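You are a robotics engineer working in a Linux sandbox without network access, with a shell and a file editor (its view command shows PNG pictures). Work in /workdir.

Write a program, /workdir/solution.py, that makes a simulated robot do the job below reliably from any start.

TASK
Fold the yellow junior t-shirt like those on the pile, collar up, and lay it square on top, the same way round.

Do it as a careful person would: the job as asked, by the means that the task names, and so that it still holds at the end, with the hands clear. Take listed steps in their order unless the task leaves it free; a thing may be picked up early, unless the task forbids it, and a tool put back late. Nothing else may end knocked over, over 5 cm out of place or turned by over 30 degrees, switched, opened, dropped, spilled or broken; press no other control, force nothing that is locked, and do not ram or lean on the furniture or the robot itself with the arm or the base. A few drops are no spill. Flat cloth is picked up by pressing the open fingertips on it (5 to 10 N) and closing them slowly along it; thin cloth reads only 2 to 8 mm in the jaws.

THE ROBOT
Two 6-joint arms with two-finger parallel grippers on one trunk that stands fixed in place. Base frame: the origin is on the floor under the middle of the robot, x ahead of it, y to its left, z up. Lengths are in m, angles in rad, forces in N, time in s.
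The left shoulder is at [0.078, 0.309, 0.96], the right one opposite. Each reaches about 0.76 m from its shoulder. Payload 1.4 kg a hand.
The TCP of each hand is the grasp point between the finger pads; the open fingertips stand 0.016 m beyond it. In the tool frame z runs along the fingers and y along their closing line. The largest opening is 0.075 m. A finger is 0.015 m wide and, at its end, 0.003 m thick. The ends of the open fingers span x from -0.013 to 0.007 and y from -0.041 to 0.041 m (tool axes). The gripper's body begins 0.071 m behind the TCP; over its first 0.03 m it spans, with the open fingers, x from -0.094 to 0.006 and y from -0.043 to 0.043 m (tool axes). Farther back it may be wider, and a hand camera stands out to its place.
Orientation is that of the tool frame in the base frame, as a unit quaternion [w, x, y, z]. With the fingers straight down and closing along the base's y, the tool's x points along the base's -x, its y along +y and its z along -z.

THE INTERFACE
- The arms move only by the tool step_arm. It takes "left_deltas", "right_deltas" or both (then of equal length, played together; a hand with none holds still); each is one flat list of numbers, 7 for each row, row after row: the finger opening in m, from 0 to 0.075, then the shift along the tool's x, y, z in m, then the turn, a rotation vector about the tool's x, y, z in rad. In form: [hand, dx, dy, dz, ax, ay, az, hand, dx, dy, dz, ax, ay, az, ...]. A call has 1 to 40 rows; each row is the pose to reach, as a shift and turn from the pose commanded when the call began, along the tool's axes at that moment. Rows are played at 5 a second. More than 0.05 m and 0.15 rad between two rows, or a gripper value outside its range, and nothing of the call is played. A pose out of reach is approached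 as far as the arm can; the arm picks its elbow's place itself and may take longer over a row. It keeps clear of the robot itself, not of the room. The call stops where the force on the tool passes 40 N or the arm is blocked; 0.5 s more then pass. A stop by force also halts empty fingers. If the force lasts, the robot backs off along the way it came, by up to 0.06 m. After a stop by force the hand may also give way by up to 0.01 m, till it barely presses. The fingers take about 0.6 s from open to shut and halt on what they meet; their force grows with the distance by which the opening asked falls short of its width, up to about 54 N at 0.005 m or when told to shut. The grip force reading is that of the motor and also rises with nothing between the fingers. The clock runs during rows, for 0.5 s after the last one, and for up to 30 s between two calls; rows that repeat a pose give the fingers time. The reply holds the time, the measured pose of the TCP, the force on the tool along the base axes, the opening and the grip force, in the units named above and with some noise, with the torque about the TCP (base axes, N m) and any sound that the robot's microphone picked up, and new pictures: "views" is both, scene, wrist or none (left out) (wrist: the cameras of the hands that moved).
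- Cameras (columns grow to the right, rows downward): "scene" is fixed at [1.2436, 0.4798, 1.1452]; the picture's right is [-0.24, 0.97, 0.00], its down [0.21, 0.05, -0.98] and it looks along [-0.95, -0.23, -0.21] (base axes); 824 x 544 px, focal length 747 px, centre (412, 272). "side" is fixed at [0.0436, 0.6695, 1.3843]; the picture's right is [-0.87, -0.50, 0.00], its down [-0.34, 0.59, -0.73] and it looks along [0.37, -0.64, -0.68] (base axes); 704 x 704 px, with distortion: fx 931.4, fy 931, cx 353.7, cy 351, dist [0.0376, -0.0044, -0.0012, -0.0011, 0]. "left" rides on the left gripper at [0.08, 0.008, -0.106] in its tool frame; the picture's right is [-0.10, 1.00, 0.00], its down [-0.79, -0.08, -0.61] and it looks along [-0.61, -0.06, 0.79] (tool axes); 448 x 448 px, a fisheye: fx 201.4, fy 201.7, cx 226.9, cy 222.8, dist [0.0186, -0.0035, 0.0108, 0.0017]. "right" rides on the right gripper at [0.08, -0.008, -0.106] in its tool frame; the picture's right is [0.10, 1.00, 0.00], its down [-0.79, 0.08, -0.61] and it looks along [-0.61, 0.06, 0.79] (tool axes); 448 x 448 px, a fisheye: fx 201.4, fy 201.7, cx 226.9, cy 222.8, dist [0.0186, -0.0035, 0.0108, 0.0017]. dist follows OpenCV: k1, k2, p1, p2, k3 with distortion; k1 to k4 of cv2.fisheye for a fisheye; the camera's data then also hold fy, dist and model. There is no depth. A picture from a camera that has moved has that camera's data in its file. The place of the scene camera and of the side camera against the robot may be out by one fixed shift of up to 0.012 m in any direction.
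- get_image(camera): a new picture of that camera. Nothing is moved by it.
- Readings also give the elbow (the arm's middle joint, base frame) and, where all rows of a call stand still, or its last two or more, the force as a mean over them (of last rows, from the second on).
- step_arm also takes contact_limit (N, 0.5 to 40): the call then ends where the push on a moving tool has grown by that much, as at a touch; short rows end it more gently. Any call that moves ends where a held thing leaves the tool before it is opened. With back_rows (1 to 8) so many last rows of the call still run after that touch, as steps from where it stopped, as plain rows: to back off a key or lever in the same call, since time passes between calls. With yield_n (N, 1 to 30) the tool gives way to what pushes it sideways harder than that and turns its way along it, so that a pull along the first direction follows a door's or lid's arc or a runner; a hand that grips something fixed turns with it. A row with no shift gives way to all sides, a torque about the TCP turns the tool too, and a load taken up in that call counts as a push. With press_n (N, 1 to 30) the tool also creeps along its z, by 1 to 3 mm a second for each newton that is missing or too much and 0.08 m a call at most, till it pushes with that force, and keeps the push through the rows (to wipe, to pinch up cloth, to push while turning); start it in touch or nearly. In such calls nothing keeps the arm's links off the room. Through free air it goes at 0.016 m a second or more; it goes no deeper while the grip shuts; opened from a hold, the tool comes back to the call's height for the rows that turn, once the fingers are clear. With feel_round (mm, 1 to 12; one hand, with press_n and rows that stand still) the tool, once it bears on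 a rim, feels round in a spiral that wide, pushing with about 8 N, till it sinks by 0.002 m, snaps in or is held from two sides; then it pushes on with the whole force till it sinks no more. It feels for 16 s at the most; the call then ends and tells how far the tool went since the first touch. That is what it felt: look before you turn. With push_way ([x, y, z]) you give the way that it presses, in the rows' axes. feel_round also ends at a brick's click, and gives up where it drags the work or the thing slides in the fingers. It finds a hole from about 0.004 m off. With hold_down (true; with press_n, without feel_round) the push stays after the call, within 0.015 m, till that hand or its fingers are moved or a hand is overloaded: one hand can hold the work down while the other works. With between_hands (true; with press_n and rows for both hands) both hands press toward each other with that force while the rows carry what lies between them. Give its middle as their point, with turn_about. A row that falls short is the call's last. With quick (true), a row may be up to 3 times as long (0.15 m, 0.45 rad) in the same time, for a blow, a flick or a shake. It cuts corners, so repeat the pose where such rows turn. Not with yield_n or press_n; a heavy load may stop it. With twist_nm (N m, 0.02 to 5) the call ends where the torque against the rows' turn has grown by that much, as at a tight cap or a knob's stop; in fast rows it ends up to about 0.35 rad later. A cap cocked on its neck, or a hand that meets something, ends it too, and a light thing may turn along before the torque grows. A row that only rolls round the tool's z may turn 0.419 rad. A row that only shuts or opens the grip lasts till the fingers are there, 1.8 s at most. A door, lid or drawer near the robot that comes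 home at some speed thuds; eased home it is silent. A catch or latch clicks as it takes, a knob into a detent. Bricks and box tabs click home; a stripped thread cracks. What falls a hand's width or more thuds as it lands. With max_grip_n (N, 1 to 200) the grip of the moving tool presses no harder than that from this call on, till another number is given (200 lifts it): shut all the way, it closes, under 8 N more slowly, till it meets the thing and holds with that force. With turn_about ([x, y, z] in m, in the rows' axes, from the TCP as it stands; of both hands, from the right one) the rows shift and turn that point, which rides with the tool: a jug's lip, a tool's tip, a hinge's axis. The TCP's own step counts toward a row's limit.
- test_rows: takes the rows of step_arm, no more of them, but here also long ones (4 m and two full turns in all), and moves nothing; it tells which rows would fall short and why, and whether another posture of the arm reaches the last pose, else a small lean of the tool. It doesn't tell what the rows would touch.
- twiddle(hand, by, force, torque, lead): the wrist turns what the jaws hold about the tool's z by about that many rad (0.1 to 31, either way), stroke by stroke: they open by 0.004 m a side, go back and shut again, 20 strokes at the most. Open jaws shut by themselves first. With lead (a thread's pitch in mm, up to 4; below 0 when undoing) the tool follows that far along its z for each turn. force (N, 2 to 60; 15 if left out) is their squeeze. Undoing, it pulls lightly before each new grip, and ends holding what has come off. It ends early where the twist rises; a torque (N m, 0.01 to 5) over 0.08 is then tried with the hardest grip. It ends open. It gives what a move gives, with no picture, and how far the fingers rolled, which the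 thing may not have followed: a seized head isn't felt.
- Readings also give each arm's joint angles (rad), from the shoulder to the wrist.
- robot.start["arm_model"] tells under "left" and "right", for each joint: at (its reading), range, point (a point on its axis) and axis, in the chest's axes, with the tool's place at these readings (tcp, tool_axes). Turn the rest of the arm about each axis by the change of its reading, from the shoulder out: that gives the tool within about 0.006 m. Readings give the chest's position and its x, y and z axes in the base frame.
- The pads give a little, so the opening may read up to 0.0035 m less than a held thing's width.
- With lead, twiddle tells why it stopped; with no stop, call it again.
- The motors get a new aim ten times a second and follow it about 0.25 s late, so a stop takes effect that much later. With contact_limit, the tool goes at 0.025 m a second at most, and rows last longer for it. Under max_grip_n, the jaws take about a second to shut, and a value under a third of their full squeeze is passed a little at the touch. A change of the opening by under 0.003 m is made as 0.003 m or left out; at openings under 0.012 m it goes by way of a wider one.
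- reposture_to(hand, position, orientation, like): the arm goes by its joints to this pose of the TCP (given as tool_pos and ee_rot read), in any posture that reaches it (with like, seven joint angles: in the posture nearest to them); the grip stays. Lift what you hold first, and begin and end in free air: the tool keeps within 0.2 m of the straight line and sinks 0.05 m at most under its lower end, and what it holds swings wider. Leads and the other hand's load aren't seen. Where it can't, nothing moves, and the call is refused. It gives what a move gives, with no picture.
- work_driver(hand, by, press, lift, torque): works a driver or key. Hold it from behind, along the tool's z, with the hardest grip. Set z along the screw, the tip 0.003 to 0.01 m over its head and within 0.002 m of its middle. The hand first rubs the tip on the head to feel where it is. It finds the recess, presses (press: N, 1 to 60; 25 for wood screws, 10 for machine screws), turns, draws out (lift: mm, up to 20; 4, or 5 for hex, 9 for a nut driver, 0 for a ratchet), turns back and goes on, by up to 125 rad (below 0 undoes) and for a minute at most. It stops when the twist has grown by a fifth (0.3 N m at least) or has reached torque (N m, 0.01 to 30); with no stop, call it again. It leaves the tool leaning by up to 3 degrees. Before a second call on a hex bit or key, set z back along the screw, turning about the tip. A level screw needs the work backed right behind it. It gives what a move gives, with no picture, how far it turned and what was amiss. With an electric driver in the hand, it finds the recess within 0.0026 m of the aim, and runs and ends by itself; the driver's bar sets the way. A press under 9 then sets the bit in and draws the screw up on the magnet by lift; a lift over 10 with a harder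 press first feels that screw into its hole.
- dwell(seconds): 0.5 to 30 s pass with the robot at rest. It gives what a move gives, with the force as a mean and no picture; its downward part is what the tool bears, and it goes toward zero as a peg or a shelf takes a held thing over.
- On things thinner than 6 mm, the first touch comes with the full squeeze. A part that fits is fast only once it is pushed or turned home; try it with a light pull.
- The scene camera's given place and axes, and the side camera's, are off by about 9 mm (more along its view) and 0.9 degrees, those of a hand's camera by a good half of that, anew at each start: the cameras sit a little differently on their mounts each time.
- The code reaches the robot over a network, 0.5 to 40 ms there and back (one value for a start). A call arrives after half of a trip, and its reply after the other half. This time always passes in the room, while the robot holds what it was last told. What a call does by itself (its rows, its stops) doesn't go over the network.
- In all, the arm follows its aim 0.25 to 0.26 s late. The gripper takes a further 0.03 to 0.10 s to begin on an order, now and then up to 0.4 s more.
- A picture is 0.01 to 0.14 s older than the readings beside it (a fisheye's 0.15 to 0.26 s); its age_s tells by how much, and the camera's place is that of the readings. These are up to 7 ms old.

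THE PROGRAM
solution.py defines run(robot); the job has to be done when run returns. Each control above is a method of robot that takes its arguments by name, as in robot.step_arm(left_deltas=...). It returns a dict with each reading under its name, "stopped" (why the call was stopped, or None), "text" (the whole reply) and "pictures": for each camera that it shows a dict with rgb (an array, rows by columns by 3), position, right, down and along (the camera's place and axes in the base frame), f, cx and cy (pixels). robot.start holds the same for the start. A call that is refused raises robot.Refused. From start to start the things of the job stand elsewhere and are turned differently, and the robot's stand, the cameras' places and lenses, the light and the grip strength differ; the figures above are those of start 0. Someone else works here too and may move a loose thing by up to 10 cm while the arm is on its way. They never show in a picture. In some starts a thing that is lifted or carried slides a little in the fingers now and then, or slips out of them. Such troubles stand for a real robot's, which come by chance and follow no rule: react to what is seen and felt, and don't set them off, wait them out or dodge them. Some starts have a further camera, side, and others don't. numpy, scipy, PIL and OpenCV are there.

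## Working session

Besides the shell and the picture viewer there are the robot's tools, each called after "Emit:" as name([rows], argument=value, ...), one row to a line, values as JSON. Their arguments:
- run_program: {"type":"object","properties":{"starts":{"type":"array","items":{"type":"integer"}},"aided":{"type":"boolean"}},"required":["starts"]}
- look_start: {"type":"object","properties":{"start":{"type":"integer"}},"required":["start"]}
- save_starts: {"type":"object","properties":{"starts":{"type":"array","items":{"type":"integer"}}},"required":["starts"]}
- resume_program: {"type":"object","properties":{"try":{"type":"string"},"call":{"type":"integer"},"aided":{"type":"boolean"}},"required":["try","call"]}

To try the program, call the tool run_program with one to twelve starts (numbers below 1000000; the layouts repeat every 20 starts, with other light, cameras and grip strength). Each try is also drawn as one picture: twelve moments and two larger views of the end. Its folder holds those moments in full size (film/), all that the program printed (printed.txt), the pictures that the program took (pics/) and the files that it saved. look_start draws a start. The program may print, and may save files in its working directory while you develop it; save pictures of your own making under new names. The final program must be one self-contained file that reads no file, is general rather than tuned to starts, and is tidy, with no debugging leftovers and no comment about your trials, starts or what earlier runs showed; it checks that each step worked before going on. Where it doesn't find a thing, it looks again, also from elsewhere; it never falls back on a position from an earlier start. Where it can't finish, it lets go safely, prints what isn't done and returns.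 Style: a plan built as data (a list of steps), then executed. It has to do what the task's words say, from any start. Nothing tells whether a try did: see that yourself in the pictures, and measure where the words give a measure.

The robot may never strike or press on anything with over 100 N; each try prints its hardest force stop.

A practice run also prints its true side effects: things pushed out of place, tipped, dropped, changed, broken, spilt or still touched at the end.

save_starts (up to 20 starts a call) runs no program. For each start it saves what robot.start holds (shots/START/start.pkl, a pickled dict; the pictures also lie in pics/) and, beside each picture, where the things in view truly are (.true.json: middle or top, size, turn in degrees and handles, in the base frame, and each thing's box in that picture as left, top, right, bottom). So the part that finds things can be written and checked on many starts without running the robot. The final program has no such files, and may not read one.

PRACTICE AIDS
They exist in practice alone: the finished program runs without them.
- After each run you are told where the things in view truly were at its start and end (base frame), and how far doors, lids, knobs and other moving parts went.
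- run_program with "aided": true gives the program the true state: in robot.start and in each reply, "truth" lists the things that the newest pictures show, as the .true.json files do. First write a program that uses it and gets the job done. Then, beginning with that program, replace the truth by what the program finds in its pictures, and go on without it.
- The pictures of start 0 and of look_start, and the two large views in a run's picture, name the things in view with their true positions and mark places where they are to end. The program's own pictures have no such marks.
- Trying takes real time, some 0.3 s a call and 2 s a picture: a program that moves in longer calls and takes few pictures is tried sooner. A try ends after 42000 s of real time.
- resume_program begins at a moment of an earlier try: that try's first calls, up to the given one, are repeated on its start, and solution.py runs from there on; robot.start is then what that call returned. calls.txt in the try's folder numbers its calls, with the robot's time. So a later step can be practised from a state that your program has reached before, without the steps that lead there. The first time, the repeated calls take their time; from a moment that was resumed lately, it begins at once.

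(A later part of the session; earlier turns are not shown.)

View /workdir/v/s.png

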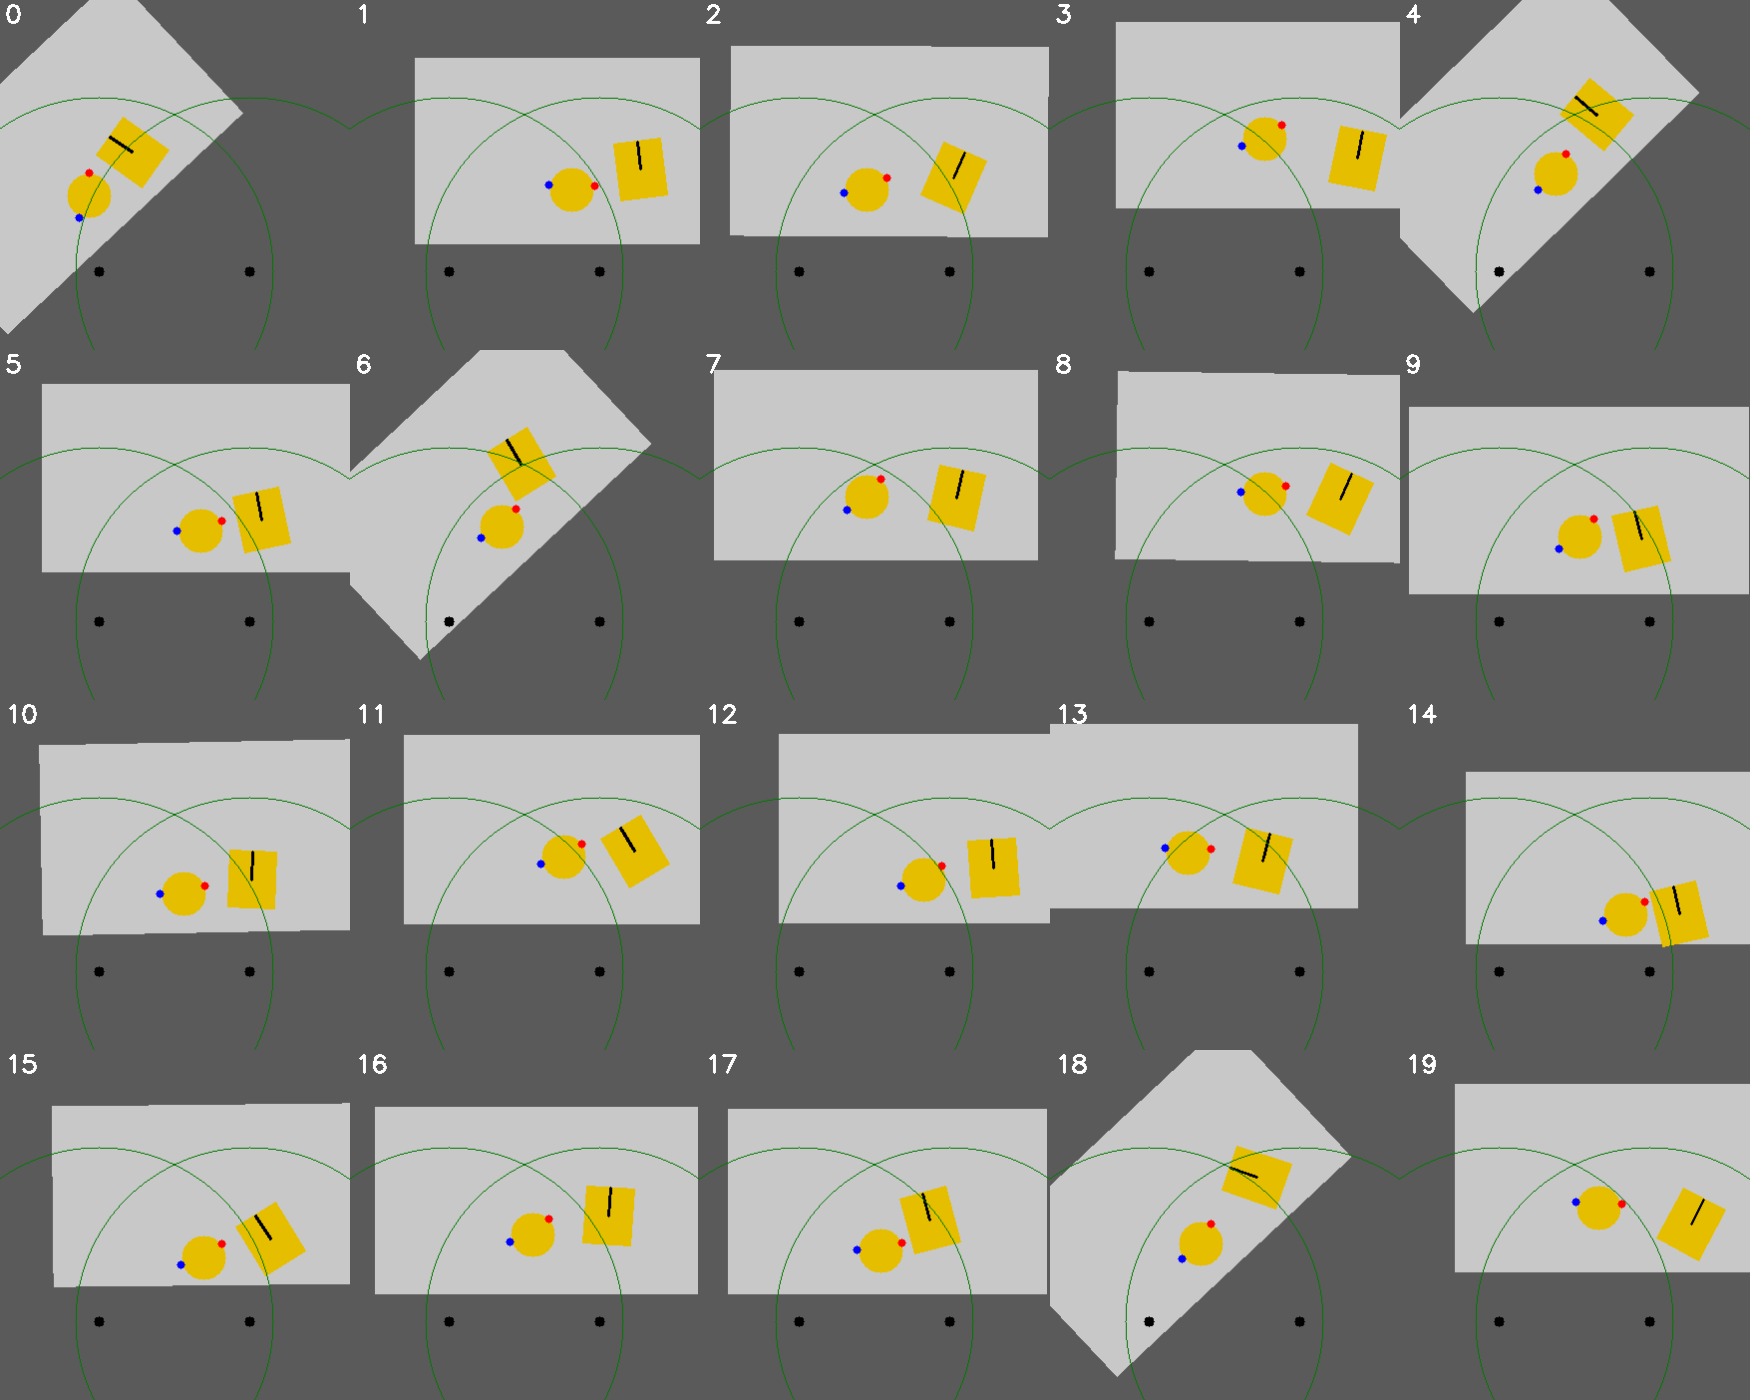

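```bash
cd /workdir; wc -l src/*.py; ls runs | tail -5
```

```text
  103 src/a_head.py
  450 src/b_arm.py
  247 src/c_view.py
  228 src/d_find.py
  172 src/e_push.py
  118 src/f_site.py
  346 src/g_job.py
   47 src/h_plan.py
 1711 total
096_start218
096_start220
096_start224
096_start226
096_start238
```

```bash
cd /workdir; cat src/a_head.py src/b_arm.py
```

```text
"""Fold the loose t-shirt like those on the pile and lay it square on top."""
import re
from collections import namedtuple

import cv2
import numpy as np
from numpy import radians as rad
from scipy import ndimage
from scipy.optimize import least_squares, minimize
from scipy.spatial import ConvexHull
from scipy.spatial.transform import Rotation

HANDS = ("left", "right")
TABLE = 0.738  # height of the table top
TRAVEL = 0.90  # fingertips at this height clear all that lies on the table
PILE_TOP = 0.802
HALF = np.array([0.1145, 0.0945])  # half the pile's length and width
FOLD_LINE = 0.098  # from the shirt's middle to where its side is folded under
PRINT_LEVEL = 0.793  # height of the print on the pile
# The middles of the print's flag and green from the middle of a folded shirt: toward the collar, to the left.
FLAG, GREEN = np.array([0.003, -0.007, 0.0]), np.array([-0.056, 0.0015, 0.0])
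UP = np.array([0.0, 0.0, 1.0])

Pose = namedtuple("Pose", "tip frame")
Place = namedtuple("Place", "middle heading")  # on the table; a shirt's heading points to its collar


class Setback(Exception):
    """A step did not work and has to be done again."""


class Crumpled(Setback):
    """The shirt has to be opened out anew."""


def other(hand):
    return HANDS[hand == "left"]


def unit(angle):
    return np.stack([np.cos(angle), np.sin(angle), np.zeros_like(angle, float)], -1)


def at(point, z):
    return np.array([point[0], point[1], z])


def bearing(vector):
    return np.arctan2(vector[..., 1], vector[..., 0])


def wrap(angle):
    return (angle + np.pi) % (2 * np.pi) - np.pi


def length(vector):
    return np.linalg.norm(vector, axis=-1)


def combinations(*values):
    """Every combination of the values, as one flat array for each."""
    return [grid.ravel() for grid in np.meshgrid(*values, indexing="ij")]


def select(record, index):
    return type(record)(*(field[index] for field in record))


def turn(axis, angle):
    """Rotation matrices about the base axis 0, 1 or 2."""
    angle = np.asarray(angle, float)
    i, j = (axis + 1) % 3, (axis + 2) % 3
    matrix = np.zeros(angle.shape + (3, 3))
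    matrix[..., axis, axis] = 1
    matrix[..., i, i] = matrix[..., j, j] = np.cos(angle)
    matrix[..., j, i] = np.sin(angle)
    matrix[..., i, j] = -np.sin(angle)
    return matrix


def spin(vector):
    """Rotation matrices from rotation vectors."""
    vector = np.asarray(vector, float)
    return Rotation.from_rotvec(vector.reshape(-1, 3)).as_matrix().reshape(vector.shape + (3,))


def rotvec(first, second):
    """The turn from one frame to another, in the axes of the first."""
    return Rotation.from_matrix(np.swapaxes(first, -1, -2) @ second).as_rotvec()


def downward(yaw, tilt=0.0, toward=None):
    """Fingers down, the camera looking along yaw; then the tips swung by tilt toward a heading."""
    toward = yaw if toward is None else toward
    return turn(2, toward) @ turn(1, -tilt) @ turn(2, yaw - toward) @ np.diag([-1.0, 1.0, -1.0])


def abreast(middle, ahead, width, lean=0.0, tilt=0.0):
    """Both hands side by side, cameras outward, the tips leaning together and tilted ahead."""
    swing = spin(-tilt * unit(ahead + np.pi / 2))
    return {hand: Pose(middle + side * width / 2 * unit(ahead + np.pi / 2),
                       swing @ downward(ahead - side * np.pi / 2, lean))
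            for hand, side, lean in zip(HANDS, (1, -1), np.broadcast_to(lean, 2))}
# ---------------------------------------------------------------- the arms

class Arm:
    """Kinematics of one arm. Joints: heading, shoulder, elbow, wrist pitch, wrist yaw, roll."""

    UPPER, FORE, BEND, WRIST, SHOULDER = 0.264, 0.2522, 0.24, 0.0739, 0.02
    TIP = np.array([-0.003, 0.0, 0.016])  # fingertip from the TCP, tool axes
    HAND = np.array([0.0437, 0.0, 0.1665]) + TIP  # fingertip from the wrist
    LOW = np.array([-2.5, -1.5, 0.0, -1.536, -1.536, -2.059])
    HIGH = np.array([2.5, 2.059, 3.054, 1.536, 1.536, 2.059])
    STIFFNESS = np.array([46.0, 70.0, 65.0, 20.0, 10.0, 4.0])
    # How far friction keeps each joint behind its aim, at least and for the weight it bears; how far it sags.
    FRICTION, FRICTION_BY_WEIGHT, SAG = np.array([[4.8, 2, 9, 8.5, 8, 8], [0, 9.5, 0, 0, 0, 0], [0, 2, 2, 1, 0, 0]]) / 1000
    # Outermost points of the hand from the fingertip: camera, rail ends, motor.
    CORNERS = np.array([[0.086, 0, -0.138], [-0.037, 0.065, -0.116], [-0.037, -0.065, -0.116],
                        [-0.087, 0, -0.116]])
    # The arm as balls: link, centre in the link's axes, radius.
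    BALLS = np.array([
        (0, 0, 0, .12, .04), (0, 0, 0, .2, .046), (0, 0, 0, .273, .062),
        (1, -.035, 0, .06, .062), (1, -.032, 0, .121, .04), (1, 0, 0, .186, .036),
        (2, 0, 0, .013, .048), (2, 0, 0, .083, .036), (2, -.069, 0, .076, .034),
        (3, -.047, 0, -.14, .034), (3, -.05, .03, -.095, .028), (3, -.05, -.03, -.095, .028),
        (3, -.085, 0, -.095, .02), (3, .085, 0, -.13, .018), (3, -.02, 0, -.05, .022),
        (3, 0, 0, -.01, .01)])
    # Errors found by calibration: joint zeros, sag under weight, camera turn, camera shift, base shift.
    USUAL = np.r_[np.zeros(6), rad([0, 0.25, -1.3, 0.6, 0.5, 0]), np.zeros(9)]
    SPREAD = np.r_[[0.04] * 6, rad([0.01, 0.1, 0.4, 0.3, 0.5, 0.3]), [0.007] * 3, [0.004] * 3, [0.01] * 3]

    def __init__(self, hand):
        self.nominal_base = np.array([0.06, 0.3 if hand == "left" else -0.3, 0.96])
        self.errors = self.USUAL.copy()
        self.parked = self.solve(self.base * [1, 1.4, 1] + [0.3, 0, 0], downward(0))[0]

    @property
    def base(self):
        return self.nominal_base + self.errors[18:]

    def links(self, q):
        """Origin and frame of upper arm, forearm, wrist and hand (the last at the fingertip)."""
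        heading = turn(2, q[..., 0])
        upper = heading @ turn(1, q[..., 1])
        fore = upper @ turn(1, q[..., 2] - self.BEND)
        wrist = upper @ turn(1, q[..., 2] + q[..., 3])
        tool = wrist @ turn(0, -q[..., 4]) @ turn(2, q[..., 5])
        shoulder = self.base + self.SHOULDER * heading[..., 0]
        elbow = shoulder + self.UPPER * upper[..., 2]
        hinge = elbow + self.FORE * fore[..., 2]
        tip = hinge + self.WRIST * wrist[..., 2] + tool @ self.HAND
        return [Pose(shoulder, upper), Pose(elbow, fore), Pose(hinge, wrist), Pose(tip, tool)]

    def pose(self, q):
        return self.links(q)[3]

    def solve(self, tip, frame):
        """Joints for a pose, and the arm's length that is left to spare."""
        wrist = tip - frame @ self.HAND - self.base
        heading = np.arctan2(wrist[..., 1], wrist[..., 0])
        local = turn(2, -heading) @ frame
        pitch = np.arctan2(local[..., 0, 2], local[..., 2, 2]) % (2 * np.pi)
        local = turn(1, -pitch) @ local
        yaw = np.arcsin(np.clip(local[..., 1, 2], -1, 1))
        roll = np.arctan2(-local[..., 0, 1], local[..., 0, 0])
        out = np.hypot(wrist[..., 0], wrist[..., 1]) - self.SHOULDER - self.WRIST * np.sin(pitch)
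        up = wrist[..., 2] - self.WRIST * np.cos(pitch)
        span = np.hypot(out, up)
        bend = np.arccos(np.clip((span ** 2 - self.UPPER ** 2 - self.FORE ** 2)
                                 / (2 * self.UPPER * self.FORE), -1, 1))
        shoulder = np.arctan2(out, up) - np.arctan2(self.FORE * np.sin(bend),
                                                    self.UPPER + self.FORE * np.cos(bend))
        elbow = bend + self.BEND
        q = np.stack([heading, shoulder, elbow, pitch - shoulder - elbow, yaw, roll], -1)
        return q, self.UPPER + self.FORE - span

    def freedom(self, q, spare, tip, frame):
        """How far a posture is from joint limits, full stretch and the robot's own beam."""
        read = q - self.errors[:6]
        limits = np.minimum(read - self.LOW, self.HIGH - read).min(-1)
        points = tip[..., None, :] + np.vstack([self.CORNERS, np.zeros(3)]) @ np.swapaxes(frame, -1, -2)
        beam = np.maximum(points[..., 0] - 0.185, abs(points[..., 1]) - 0.53).min(-1)
        wrist = (tip - frame @ self.HAND - [0.205, np.inf, 0.89]).max(-1)
        return np.minimum(limits, 8 * np.minimum(spare, np.minimum(beam, wrist)))

    def postures(self, tip, frame):
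        """Joints, frames and freedom for poses, the roll being given up where it runs out."""
        roll = self.solve(tip, frame)[0][..., 5] - self.errors[5]
        frame = frame @ turn(2, np.clip(roll, -1.93, 1.93) - roll)
        q, spare = self.solve(tip, frame)
        return q, frame, self.freedom(q, spare, np.broadcast_to(tip, q.shape[:-1] + (3,)), frame)

    def balls(self, q):
        """The balls' centres where the robot itself takes them to be."""
        links = self.links(q - self.errors[:6])
        return np.stack([links[int(b[0])].tip + links[int(b[0])].frame @ b[1:4] for b in self.BALLS], -2) - self.errors[18:]

    def axes(self, q):
        """A point on each joint's axis, and its direction."""
        upper, fore, wrist, hand = self.links(q)
        centre = wrist.tip + self.WRIST * wrist.frame[..., 2]
        across = upper.frame[..., 1]
        return (np.stack([self.base + 0 * centre, upper.tip, fore.tip, wrist.tip, centre, centre], -2),
                np.stack([UP + 0 * centre, across, across, across, -wrist.frame[..., 0],
                          hand.frame[..., 2]], -2))

    def torques(self, q, point, force):
        points, directions = self.axes(q)
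        return (np.cross(point[..., None, :] - points, force) * directions).sum(-1)

    def weight(self, q):
        """The torque of the arm's weight in each joint, as a share of its usual size."""
        points = self.axes(q)[0]
        hand = points[..., 4, :] + self.pose(q).frame @ [0.005, 0, 0.05]
        masses = [(points[..., 1:3, :].mean(-2), 1.4, 2), (points[..., 2:4, :].mean(-2), 1.0, 3),
                  (points[..., 4, :], 0.8, 4), (hand, 0.7, 6)]
        total = sum(self.torques(q, centre, -9.8 * mass * UP) * (np.arange(6) < borne_by)
                    for centre, mass, borne_by in masses)
        return total / [1, 8, 5, 1, 0.5, 0.5]

    def misreading(self, q):
        """True joint angles less those that the motors read."""
        return self.errors[:6] + self.errors[6:12] * self.weight(q)

    def as_read(self, q):
        return q - self.misreading(q - self.misreading(q))

    def pressing(self, q, force):
        """The aim under which the soft arm stays at q and pushes with that force."""
        return q + self.torques(q, self.pose(q).tip, force[..., None, :]) / self.STIFFNESS

    def trailing(self, path):
        """By how much the joints stay short of their aim along a path, from its second posture on."""
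        senses = np.tanh(np.diff(path, axis=0) / (0.3 * length(np.diff(self.pose(path).tip, axis=0))[:, None] + 1e-6))
        return np.vstack([np.zeros(6), (self.FRICTION + self.FRICTION_BY_WEIGHT * self.weight(path[1:])) * senses - self.SAG])


def gap(left, right):
    """Clearance between two arms given as balls."""
    radii = Arm.BALLS[:, 4]
    distance = np.linalg.norm(left[..., :, None, :] - right[..., None, :, :], axis=-1)
    return (distance - radii[:, None] - radii).min((-1, -2))


class Motion:
    """Moves the arms. Poses are true ones; what the motors are told is corrected for their errors."""

    LEANS = rad(np.array([(out, side) for out in np.arange(-40, 105, 4) for side in np.arange(-32, 33, 8)]))
    GAP = 0.028
    log = staticmethod(lambda *a: None)  # DEV
    trace = []  # DEV
    CLEAR = 0.003

    def __init__(self, robot):
        self.robot = robot
        self.reply = robot.start
        self.arms = {hand: Arm(hand) for hand in HANDS}
        self.aim = {hand: self.reading(hand) for hand in HANDS}
        self.jaws = {hand: min(0.075, self.opening(hand)) for hand in HANDS}

    def reading(self, hand):
        w, x, y, z = self.reply[hand + "_ee_rot"]
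        frame = Rotation.from_quat([x, y, z, w]).as_matrix()
        arm = self.arms[hand]
        return arm.solve(self.reply[hand + "_tool_pos"] + frame @ Arm.TIP + arm.errors[18:], frame)[0]

    def opening(self, hand):
        return self.reply[hand + "_opening"]

    def aimed(self, hand):
        return self.aim[hand] + self.arms[hand].misreading(self.aim[hand])

    def reached(self, hand):
        q = self.reading(hand)
        return q + self.arms[hand].misreading(q)

    def pose(self, hand):
        return self.arms[hand].pose(self.aimed(hand))

    def tip(self, hand):
        return self.arms[hand].pose(self.reached(hand)).tip

    def lag(self, hand):
        return self.tip(hand) - self.pose(hand).tip

    def height(self, hand):
        return self.tip(hand)[2]

    def play(self, rows, jaws=None, views="none", tries=3, **options):
        """Send rows of joint angles; jaws is one opening, or one for each row."""
        count = len(next(iter(rows.values())))
        deltas, ends = {}, {}
        for hand, q in rows.items():
            arm = self.arms[hand]
            aims = arm.as_read(np.asarray(q)[:40])
            openings = np.broadcast_to(self.jaws[hand] if jaws is None else jaws, count)[:40]
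            start, poses = arm.pose(self.aim[hand]), arm.pose(aims)
            shift = (poses.tip - start.tip - (poses.frame - start.frame) @ Arm.TIP) @ start.frame
            deltas[hand + "_deltas"] = np.column_stack([openings, shift, rotvec(start.frame, poses.frame)]).ravel().tolist()
            ends[hand] = aims[-1], float(openings[-1])
        self.reply = self.robot.step_arm(views=views if count <= 40 else "none", **deltas, **options)
        stopped, short = self.reply["stopped"], re.search(r"out of reach.*?row (\d+)", self.reply["text"])
        for hand, (aim, opening) in ends.items():
            self.aim[hand], self.jaws[hand] = aim, opening
            if stopped or short:
                self.aim_anew(hand, settle=not stopped)
        if stopped or (short and not tries):
            raise Setback(f"a move ended early ({stopped or 'out of reach'})")
        if short or count > 40:
            first, lead = (min(int(short[1]), count - 1), 3) if short else (40, 1)
            rest = {hand: [*np.linspace(self.aimed(hand), q[first], lead + 1)[1:], *q[first + 1:]] for hand, q in rows.items()}
            if np.ndim(jaws):
                jaws = [jaws[first]] * lead + list(jaws[first + 1:])
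            self.play(rest, jaws, views, tries - bool(short), **options)

    def aim_anew(self, hand, settle):
        """Take up the aim from where the hand is; after a pose out of reach the robot has to be told so."""
        self.aim[hand] = self.reading(hand)
        if settle:
            try:
                position, orientation, like = (np.asarray(self.reply[f"{hand}_{name}"]).tolist()
                                               for name in ("tool_pos", "ee_rot", "joint angles"))
                self.reply = self.robot.reposture_to(hand=hand, position=position, orientation=orientation, like=like)
            except self.robot.Refused:
                pass

    def follow(self, paths, speed, hold=0, **options):
        """Play closely spaced joint paths at a steady pace."""
        pace = 1e-6
        for hand, q in paths.items():
            tip, frame = self.arms[hand].pose(q)
            shifts = np.linalg.norm(np.diff(tip - frame @ Arm.TIP, axis=0), axis=1)
            turns = np.linalg.norm(rotvec(frame[:-1], frame[1:]), axis=1)
            pace = np.maximum(pace, np.maximum(shifts / (speed / 5), turns / 0.13))
        clock = np.r_[0, np.cumsum(pace)]
        count = int(np.ceil(clock[-1]))
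        times = np.arange(1, count + hold + 1) / count * clock[-1]
        self.play({hand: np.column_stack([np.interp(times, clock, joint) for joint in q.T])
                   for hand, q in paths.items()}, **options)

    def options(self, hand, pose, level, before=None, line=np.zeros(3)):
        """Postures that lean away from a pose, with the cost of each; turning a line that the hand holds costs extra."""
        arm = self.arms[hand]
        heading = bearing(pose.tip - arm.base)
        leans = self.LEANS @ [unit(heading - np.pi / 2), unit(heading)]
        q, frame, freedom = arm.postures(pose.tip, spin(leans) @ pose.frame)
        lowest = pose.tip[2] + (frame[:, 2] @ Arm.CORNERS.T).min(-1)
        fault = 40 * np.maximum(0, 0.1 - freedom) + 150 * np.maximum(0, TABLE + 0.025 - lowest)
        cost = self.LEANS ** 2 @ [1, 1.5] + level * frame[:, 2, 1] ** 2 + length(frame @ (line @ pose.frame) - line) ** 2 + fault
        if before is not None:
            cost = cost + 0.3 * ((q - before) ** 2).sum(-1)
        return q, cost

    def parking(self):
        """The one posture of each hand that is out of the way."""
        return {hand: (arm.parked[None], np.zeros(1)) for hand, arm in self.arms.items()}

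    def pick(self, options):
        """The cheapest of the hands' postures that keep the arms apart, and their cost."""
        best = []
        for hand in HANDS:
            q, cost = options.get(hand, (self.aimed(hand)[None], np.zeros(1)))
            order = np.argsort(cost)[:60]
            best.append((q[order], cost[order]))
        for count in (1, 12, 60):
            left, right = (self.arms[hand].balls(q[:count]) for hand, (q, _) in zip(HANDS, best))
            tight = np.maximum(0, self.GAP - gap(left[:, None], right[None]))
            if not tight.all():
                break
        total = best[0][1][:count, None] + best[1][1][None, :count] + 150 * tight
        picks = np.unravel_index(total.argmin(), total.shape)
        return {hand: q[i] for hand, (q, _), i in zip(HANDS, best, picks) if hand in options}, total.min()

    def choose(self, poses, level=0.0, before=None, straight=False):
        """Joints as near to the poses as reach and room allow, and their cost; straight spares the line between the hands."""
        line = 1.5 * unit(bearing(poses["left"].tip - poses["right"].tip)) if straight else np.zeros(3)
        return self.pick({hand: self.options(hand, pose, level, before and before[hand], line)
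                          for hand, pose in poses.items()})

    def carry(self, waypoints, speed=0.15, exact=False, **options):
        """Move the fingertips along straight lines through waypoints, each a pose for each hand."""
        last = {hand: self.pose(hand) for hand in waypoints[0]}
        chosen = [{hand: self.aimed(hand) for hand in last}]
        for goal in waypoints:
            shifts = {hand: goal[hand].tip - last[hand].tip for hand in last}
            turns = {hand: rotvec(last[hand].frame, goal[hand].frame) for hand in last}
            count = int(max(length(shifts[hand]) / 0.03 + length(turns[hand]) / 0.25 for hand in last)) + 1
            for share in np.arange(1, count + 1) / count:
                poses = {hand: Pose(tip + share * shifts[hand], frame @ spin(share * turns[hand]))
                         for hand, (tip, frame) in last.items()}
                chosen.append(self.choose(poses, before=chosen[-1], straight=exact)[0])
            last = goal
        paths = {hand: np.array([q[hand] for q in chosen]) for hand in last}
        self.follow({hand: q + exact * self.arms[hand].trailing(q) for hand, q in paths.items()}, speed, **options)

    def sweep(self, hand, poses, forces, speed, steer=0.0):
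        """Move a fingertip exactly from pose to pose, making up for friction, for the forces it exerts,
        and for that share of its drift."""
        arm, start, before, drift = self.arms[hand], self.reached(hand), np.zeros(3), np.zeros(3)
        for tip, frame, force in zip(*poses, forces):
            end = arm.solve(tip - drift, frame)[0]
            q = arm.solve(np.linspace(arm.pose(start).tip, tip - drift, 9), arm.pose(np.linspace(start, end, 9)).frame)[0]
            aims = arm.pressing(q, np.linspace(before, force, 9)) + arm.trailing(q)
            self.follow({hand: np.vstack([self.aimed(hand), aims[1:]])}, speed)
            start, before, drift = end, force, np.clip(drift + steer * (self.tip(hand) - tip), -0.012, 0.012)
            self.trace.append((hand, self.tip(hand), tip))  # DEV

    def sink(self, hand):
        """Lower a hand in small steps till it stands on the table; gives the height read there."""
        for step in range(7):
            before, (tip, frame) = self.height(hand), self.pose(hand)
            self.play({hand: [self.arms[hand].solve(tip - 0.006 * UP, frame)[0]]})
            self.log('    sink %.4f' % (before - self.height(hand)))  # DEV
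            if step and before - self.height(hand) < 0.003 and before < TABLE + 0.02:
                break
        return self.height(hand)

    def push(self, hand, poses, forces):
        """Feel for the table, then go through these poses and forces, just clear of it."""
        self.jaws[hand] = 0.002
        self.hover({hand: select(poses, 0)})
        tip, frame = select(poses, [0, 0])
        self.sweep(hand, Pose(tip + np.outer([0.05, 0.013], UP), frame), np.zeros((2, 3)), 0.08)
        level = self.sink(hand) - tip[0, 2]
        self.log('    level %.4f' % level)  # DEV
        poses = Pose(poses.tip + (self.CLEAR + (level if -0.008 < level < 0.016 else 0)) * UP, poses.frame)
        self.trace.clear()  # DEV
        self.sweep(hand, poses, forces, 0.06, 0.7)
        self.report({hand: (poses, forces)})  # DEV
        self.rise([hand])

    def drag(self, hand, spot, way, distance, force):
        """Press the closed fingertips on what lies at a pose, and draw them along in short steps, ever harder till they move."""
        self.jaws[hand] = 0.002
        self.hover({hand: spot})
        self.touch({hand: spot})
        arm, start, gone, pull = self.arms[hand], self.tip(hand), -0.01, 0.0
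        while gone < distance - 0.008 and pull < 17:
            aim = arm.pressing(arm.solve(start + (gone + 0.01) * way, spot.frame)[0], pull * way - force * UP)
            self.follow({hand: np.array([self.aimed(hand), aim])}, 0.08)
            before, gone = gone, (self.tip(hand) - start) @ way
            pull += gone - before < 0.006
        self.log('    dragged', pull, self.tip(hand) - start)  # DEV
        self.follow({hand: np.array([self.aimed(hand), self.reached(hand)])}, 0.1)
        self.rise([hand])

    def shift(self, shifts, speed=0.15, **options):
        """Move hands by a vector each, without turning them."""
        poses = {hand: self.pose(hand) for hand in shifts}
        self.carry([{hand: Pose(tip + shifts[hand], frame) for hand, (tip, frame) in poses.items()}],
                   speed, **options)

    def glide(self, joints, **options):
        """Go through free air by the joints, on a route that keeps the arms apart and off the work."""
        start = {hand: self.aimed(hand) for hand in HANDS}
        goal = {**start, **joints}
        parked = {hand: arm.parked for hand, arm in self.arms.items()}
        detours = [[], [{**start, "left": goal["left"]}], [{**start, "right": goal["right"]}],
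                   [{**start, "left": parked["left"]}, {**goal, "left": parked["left"]}],
                   [{**start, "right": parked["right"]}, {**goal, "right": parked["right"]}], [parked]]
        routes = []
        for detour in detours:
            stops = [start, *detour, goal]
            paths = {hand: np.vstack([np.linspace(a[hand], b[hand], 30) for a, b in zip(stops, stops[1:])])
                     for hand in HANDS}
            routes.append((self.hazard(paths), len(routes), paths))
            if routes[-1][0] < 0.002:
                break
        paths = min(routes)[2]
        self.follow({hand: q for hand, q in paths.items() if hand in joints or np.ptp(q, axis=0).any()},
                    0.22, **options)

    def hazard(self, paths):
        """By how much a route comes too near the other arm, the robot's beam or the work."""
        def worse(values, enough):
            return max(0, min(enough, values[0], values[-1]) - values.min())

        total = worse(gap(*(self.arms[hand].balls(paths[hand]) for hand in HANDS)), self.GAP)
        for hand, q in paths.items():
            tip, frame = self.arms[hand].pose(q)
            total += worse(tip[:, 2], TRAVEL - 0.03) + worse(self.arms[hand].freedom(q, 1, tip, frame), 0.05)
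        return total

    def hover(self, spots):
        """Go to above these poses; a hand with none goes out of the way."""
        options = self.parking()
        for hand, (tip, frame) in spots.items():
            options[hand] = self.options(hand, Pose(at(tip, max(TRAVEL - 0.01, tip[2] + 0.05)), frame), 0)
        self.glide(self.pick(options)[0])

    def rise(self, hands):
        self.shift({hand: max(0.02, TRAVEL - self.pose(hand).tip[2]) * UP for hand in hands}, 0.12)

    def touch(self, spots):
        """Lower the fingertips till they meet what lies at these poses; gives how they trailed in the air."""
        self.carry([{hand: Pose(tip + 0.03 * UP, frame) for hand, (tip, frame) in spots.items()}], 0.12, hold=1)
        lags = {hand: self.lag(hand) for hand in spots}
        free = dict(spots)
        for height in np.arange(0.002, -0.035, -0.008):
            self.follow({hand: np.array([self.aimed(hand), self.arms[hand].solve(tip - lags[hand] + height * UP, frame)[0]])
                         for hand, (tip, frame) in free.items()}, 0.06)
            free = {hand: spot for hand, spot in free.items() if (self.lag(hand) - lags[hand])[2] < 0.004}
            if not free:
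                return lags
        raise Setback("the fingertips met nothing")

    def levelled(self, spots, pile):
        """Poses near these, clear of the pile, in which both fingertips of each hand are on one level, and their cost."""
        options, twists = self.parking(), rad([0, -20, 20, -40, 40])
        for hand, (tip, frame) in spots.items():
            q, costs = zip(*(self.options(hand, Pose(tip, turn(2, twist) @ frame), 12) for twist in twists))
            q, costs = np.concatenate(q), (costs + 1.5 * twists[:, None] ** 2).ravel()
            frames = self.arms[hand].pose(q).frame
            overhang = frames[..., 2] @ frame[:, 0]  # the fingers' wide backs would catch cloth
            corners = tip + Arm.CORNERS @ frames.transpose(0, 2, 1)
            bump = np.minimum(pile.depth(corners) + 0.04, PILE_TOP + 0.035 - corners[..., 2]).max(1)
            options[hand] = q, costs + 5 * np.maximum(0, overhang - 0.35) + 150 * np.maximum(0, bump)
        joints, cost = self.pick(options)
        return {hand: self.arms[hand].pose(joints[hand]) for hand in spots}, cost

    def pinch(self, spots, jaws, force=8.0):
        """Press the open fingertips on the cloth at these poses and close them along it."""
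        self.jaws.update(dict.fromkeys(spots, jaws))
        self.hover(spots)
        lags = self.touch(spots)
        rows = {}
        for hand, (tip, frame) in spots.items():
            arm = self.arms[hand]
            tip = at(tip, min(self.height(hand), tip[2] + 0.008)) - lags[hand] * [1, 1, 0.5]
            aim = arm.pressing(arm.solve(tip, frame)[0], -force * UP)
            rows[hand] = [(self.aimed(hand) + aim) / 2] + [aim - [0, 0.0005 * row, 0, 0, 0, 0] for row in range(7)]
        self.play(rows, [jaws] * 2 + [0] * 6, max_grip_n=40)

    def pat(self, point, pile):
        """Press lightly on a point on the pile, with the hand that reaches it best."""
        spots, _ = min((self.levelled({hand: Pose(point, downward(bearing(point - arm.base)))}, pile)
                        for hand, arm in self.arms.items()), key=lambda choice: choice[1])
        self.jaws.update(dict.fromkeys(spots, 0.03))
        self.hover(spots)
        self.carry([spots], 0.06, hold=5)
        self.log('    pat', [(h, self.height(h) - PILE_TOP) for h in spots])  # DEV
        self.rise(spots)

    def tension(self):
        """By how much the cloth between the hands holds them back."""
        across = self.pose("left").tip - self.pose("right").tip
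        return (self.lag("right") - self.lag("left")) @ across / length(across)

    def let_go(self, hands, jaws=0.03):
        """Open the fingers, draw them back out of the cloth and rise."""
        self.play({hand: [self.aimed(hand)] * 3 for hand in hands}, jaws)
        self.shift({hand: -0.05 * self.pose(hand).frame[:, 2] for hand in hands}, 0.1)
        self.rise(hands)
```

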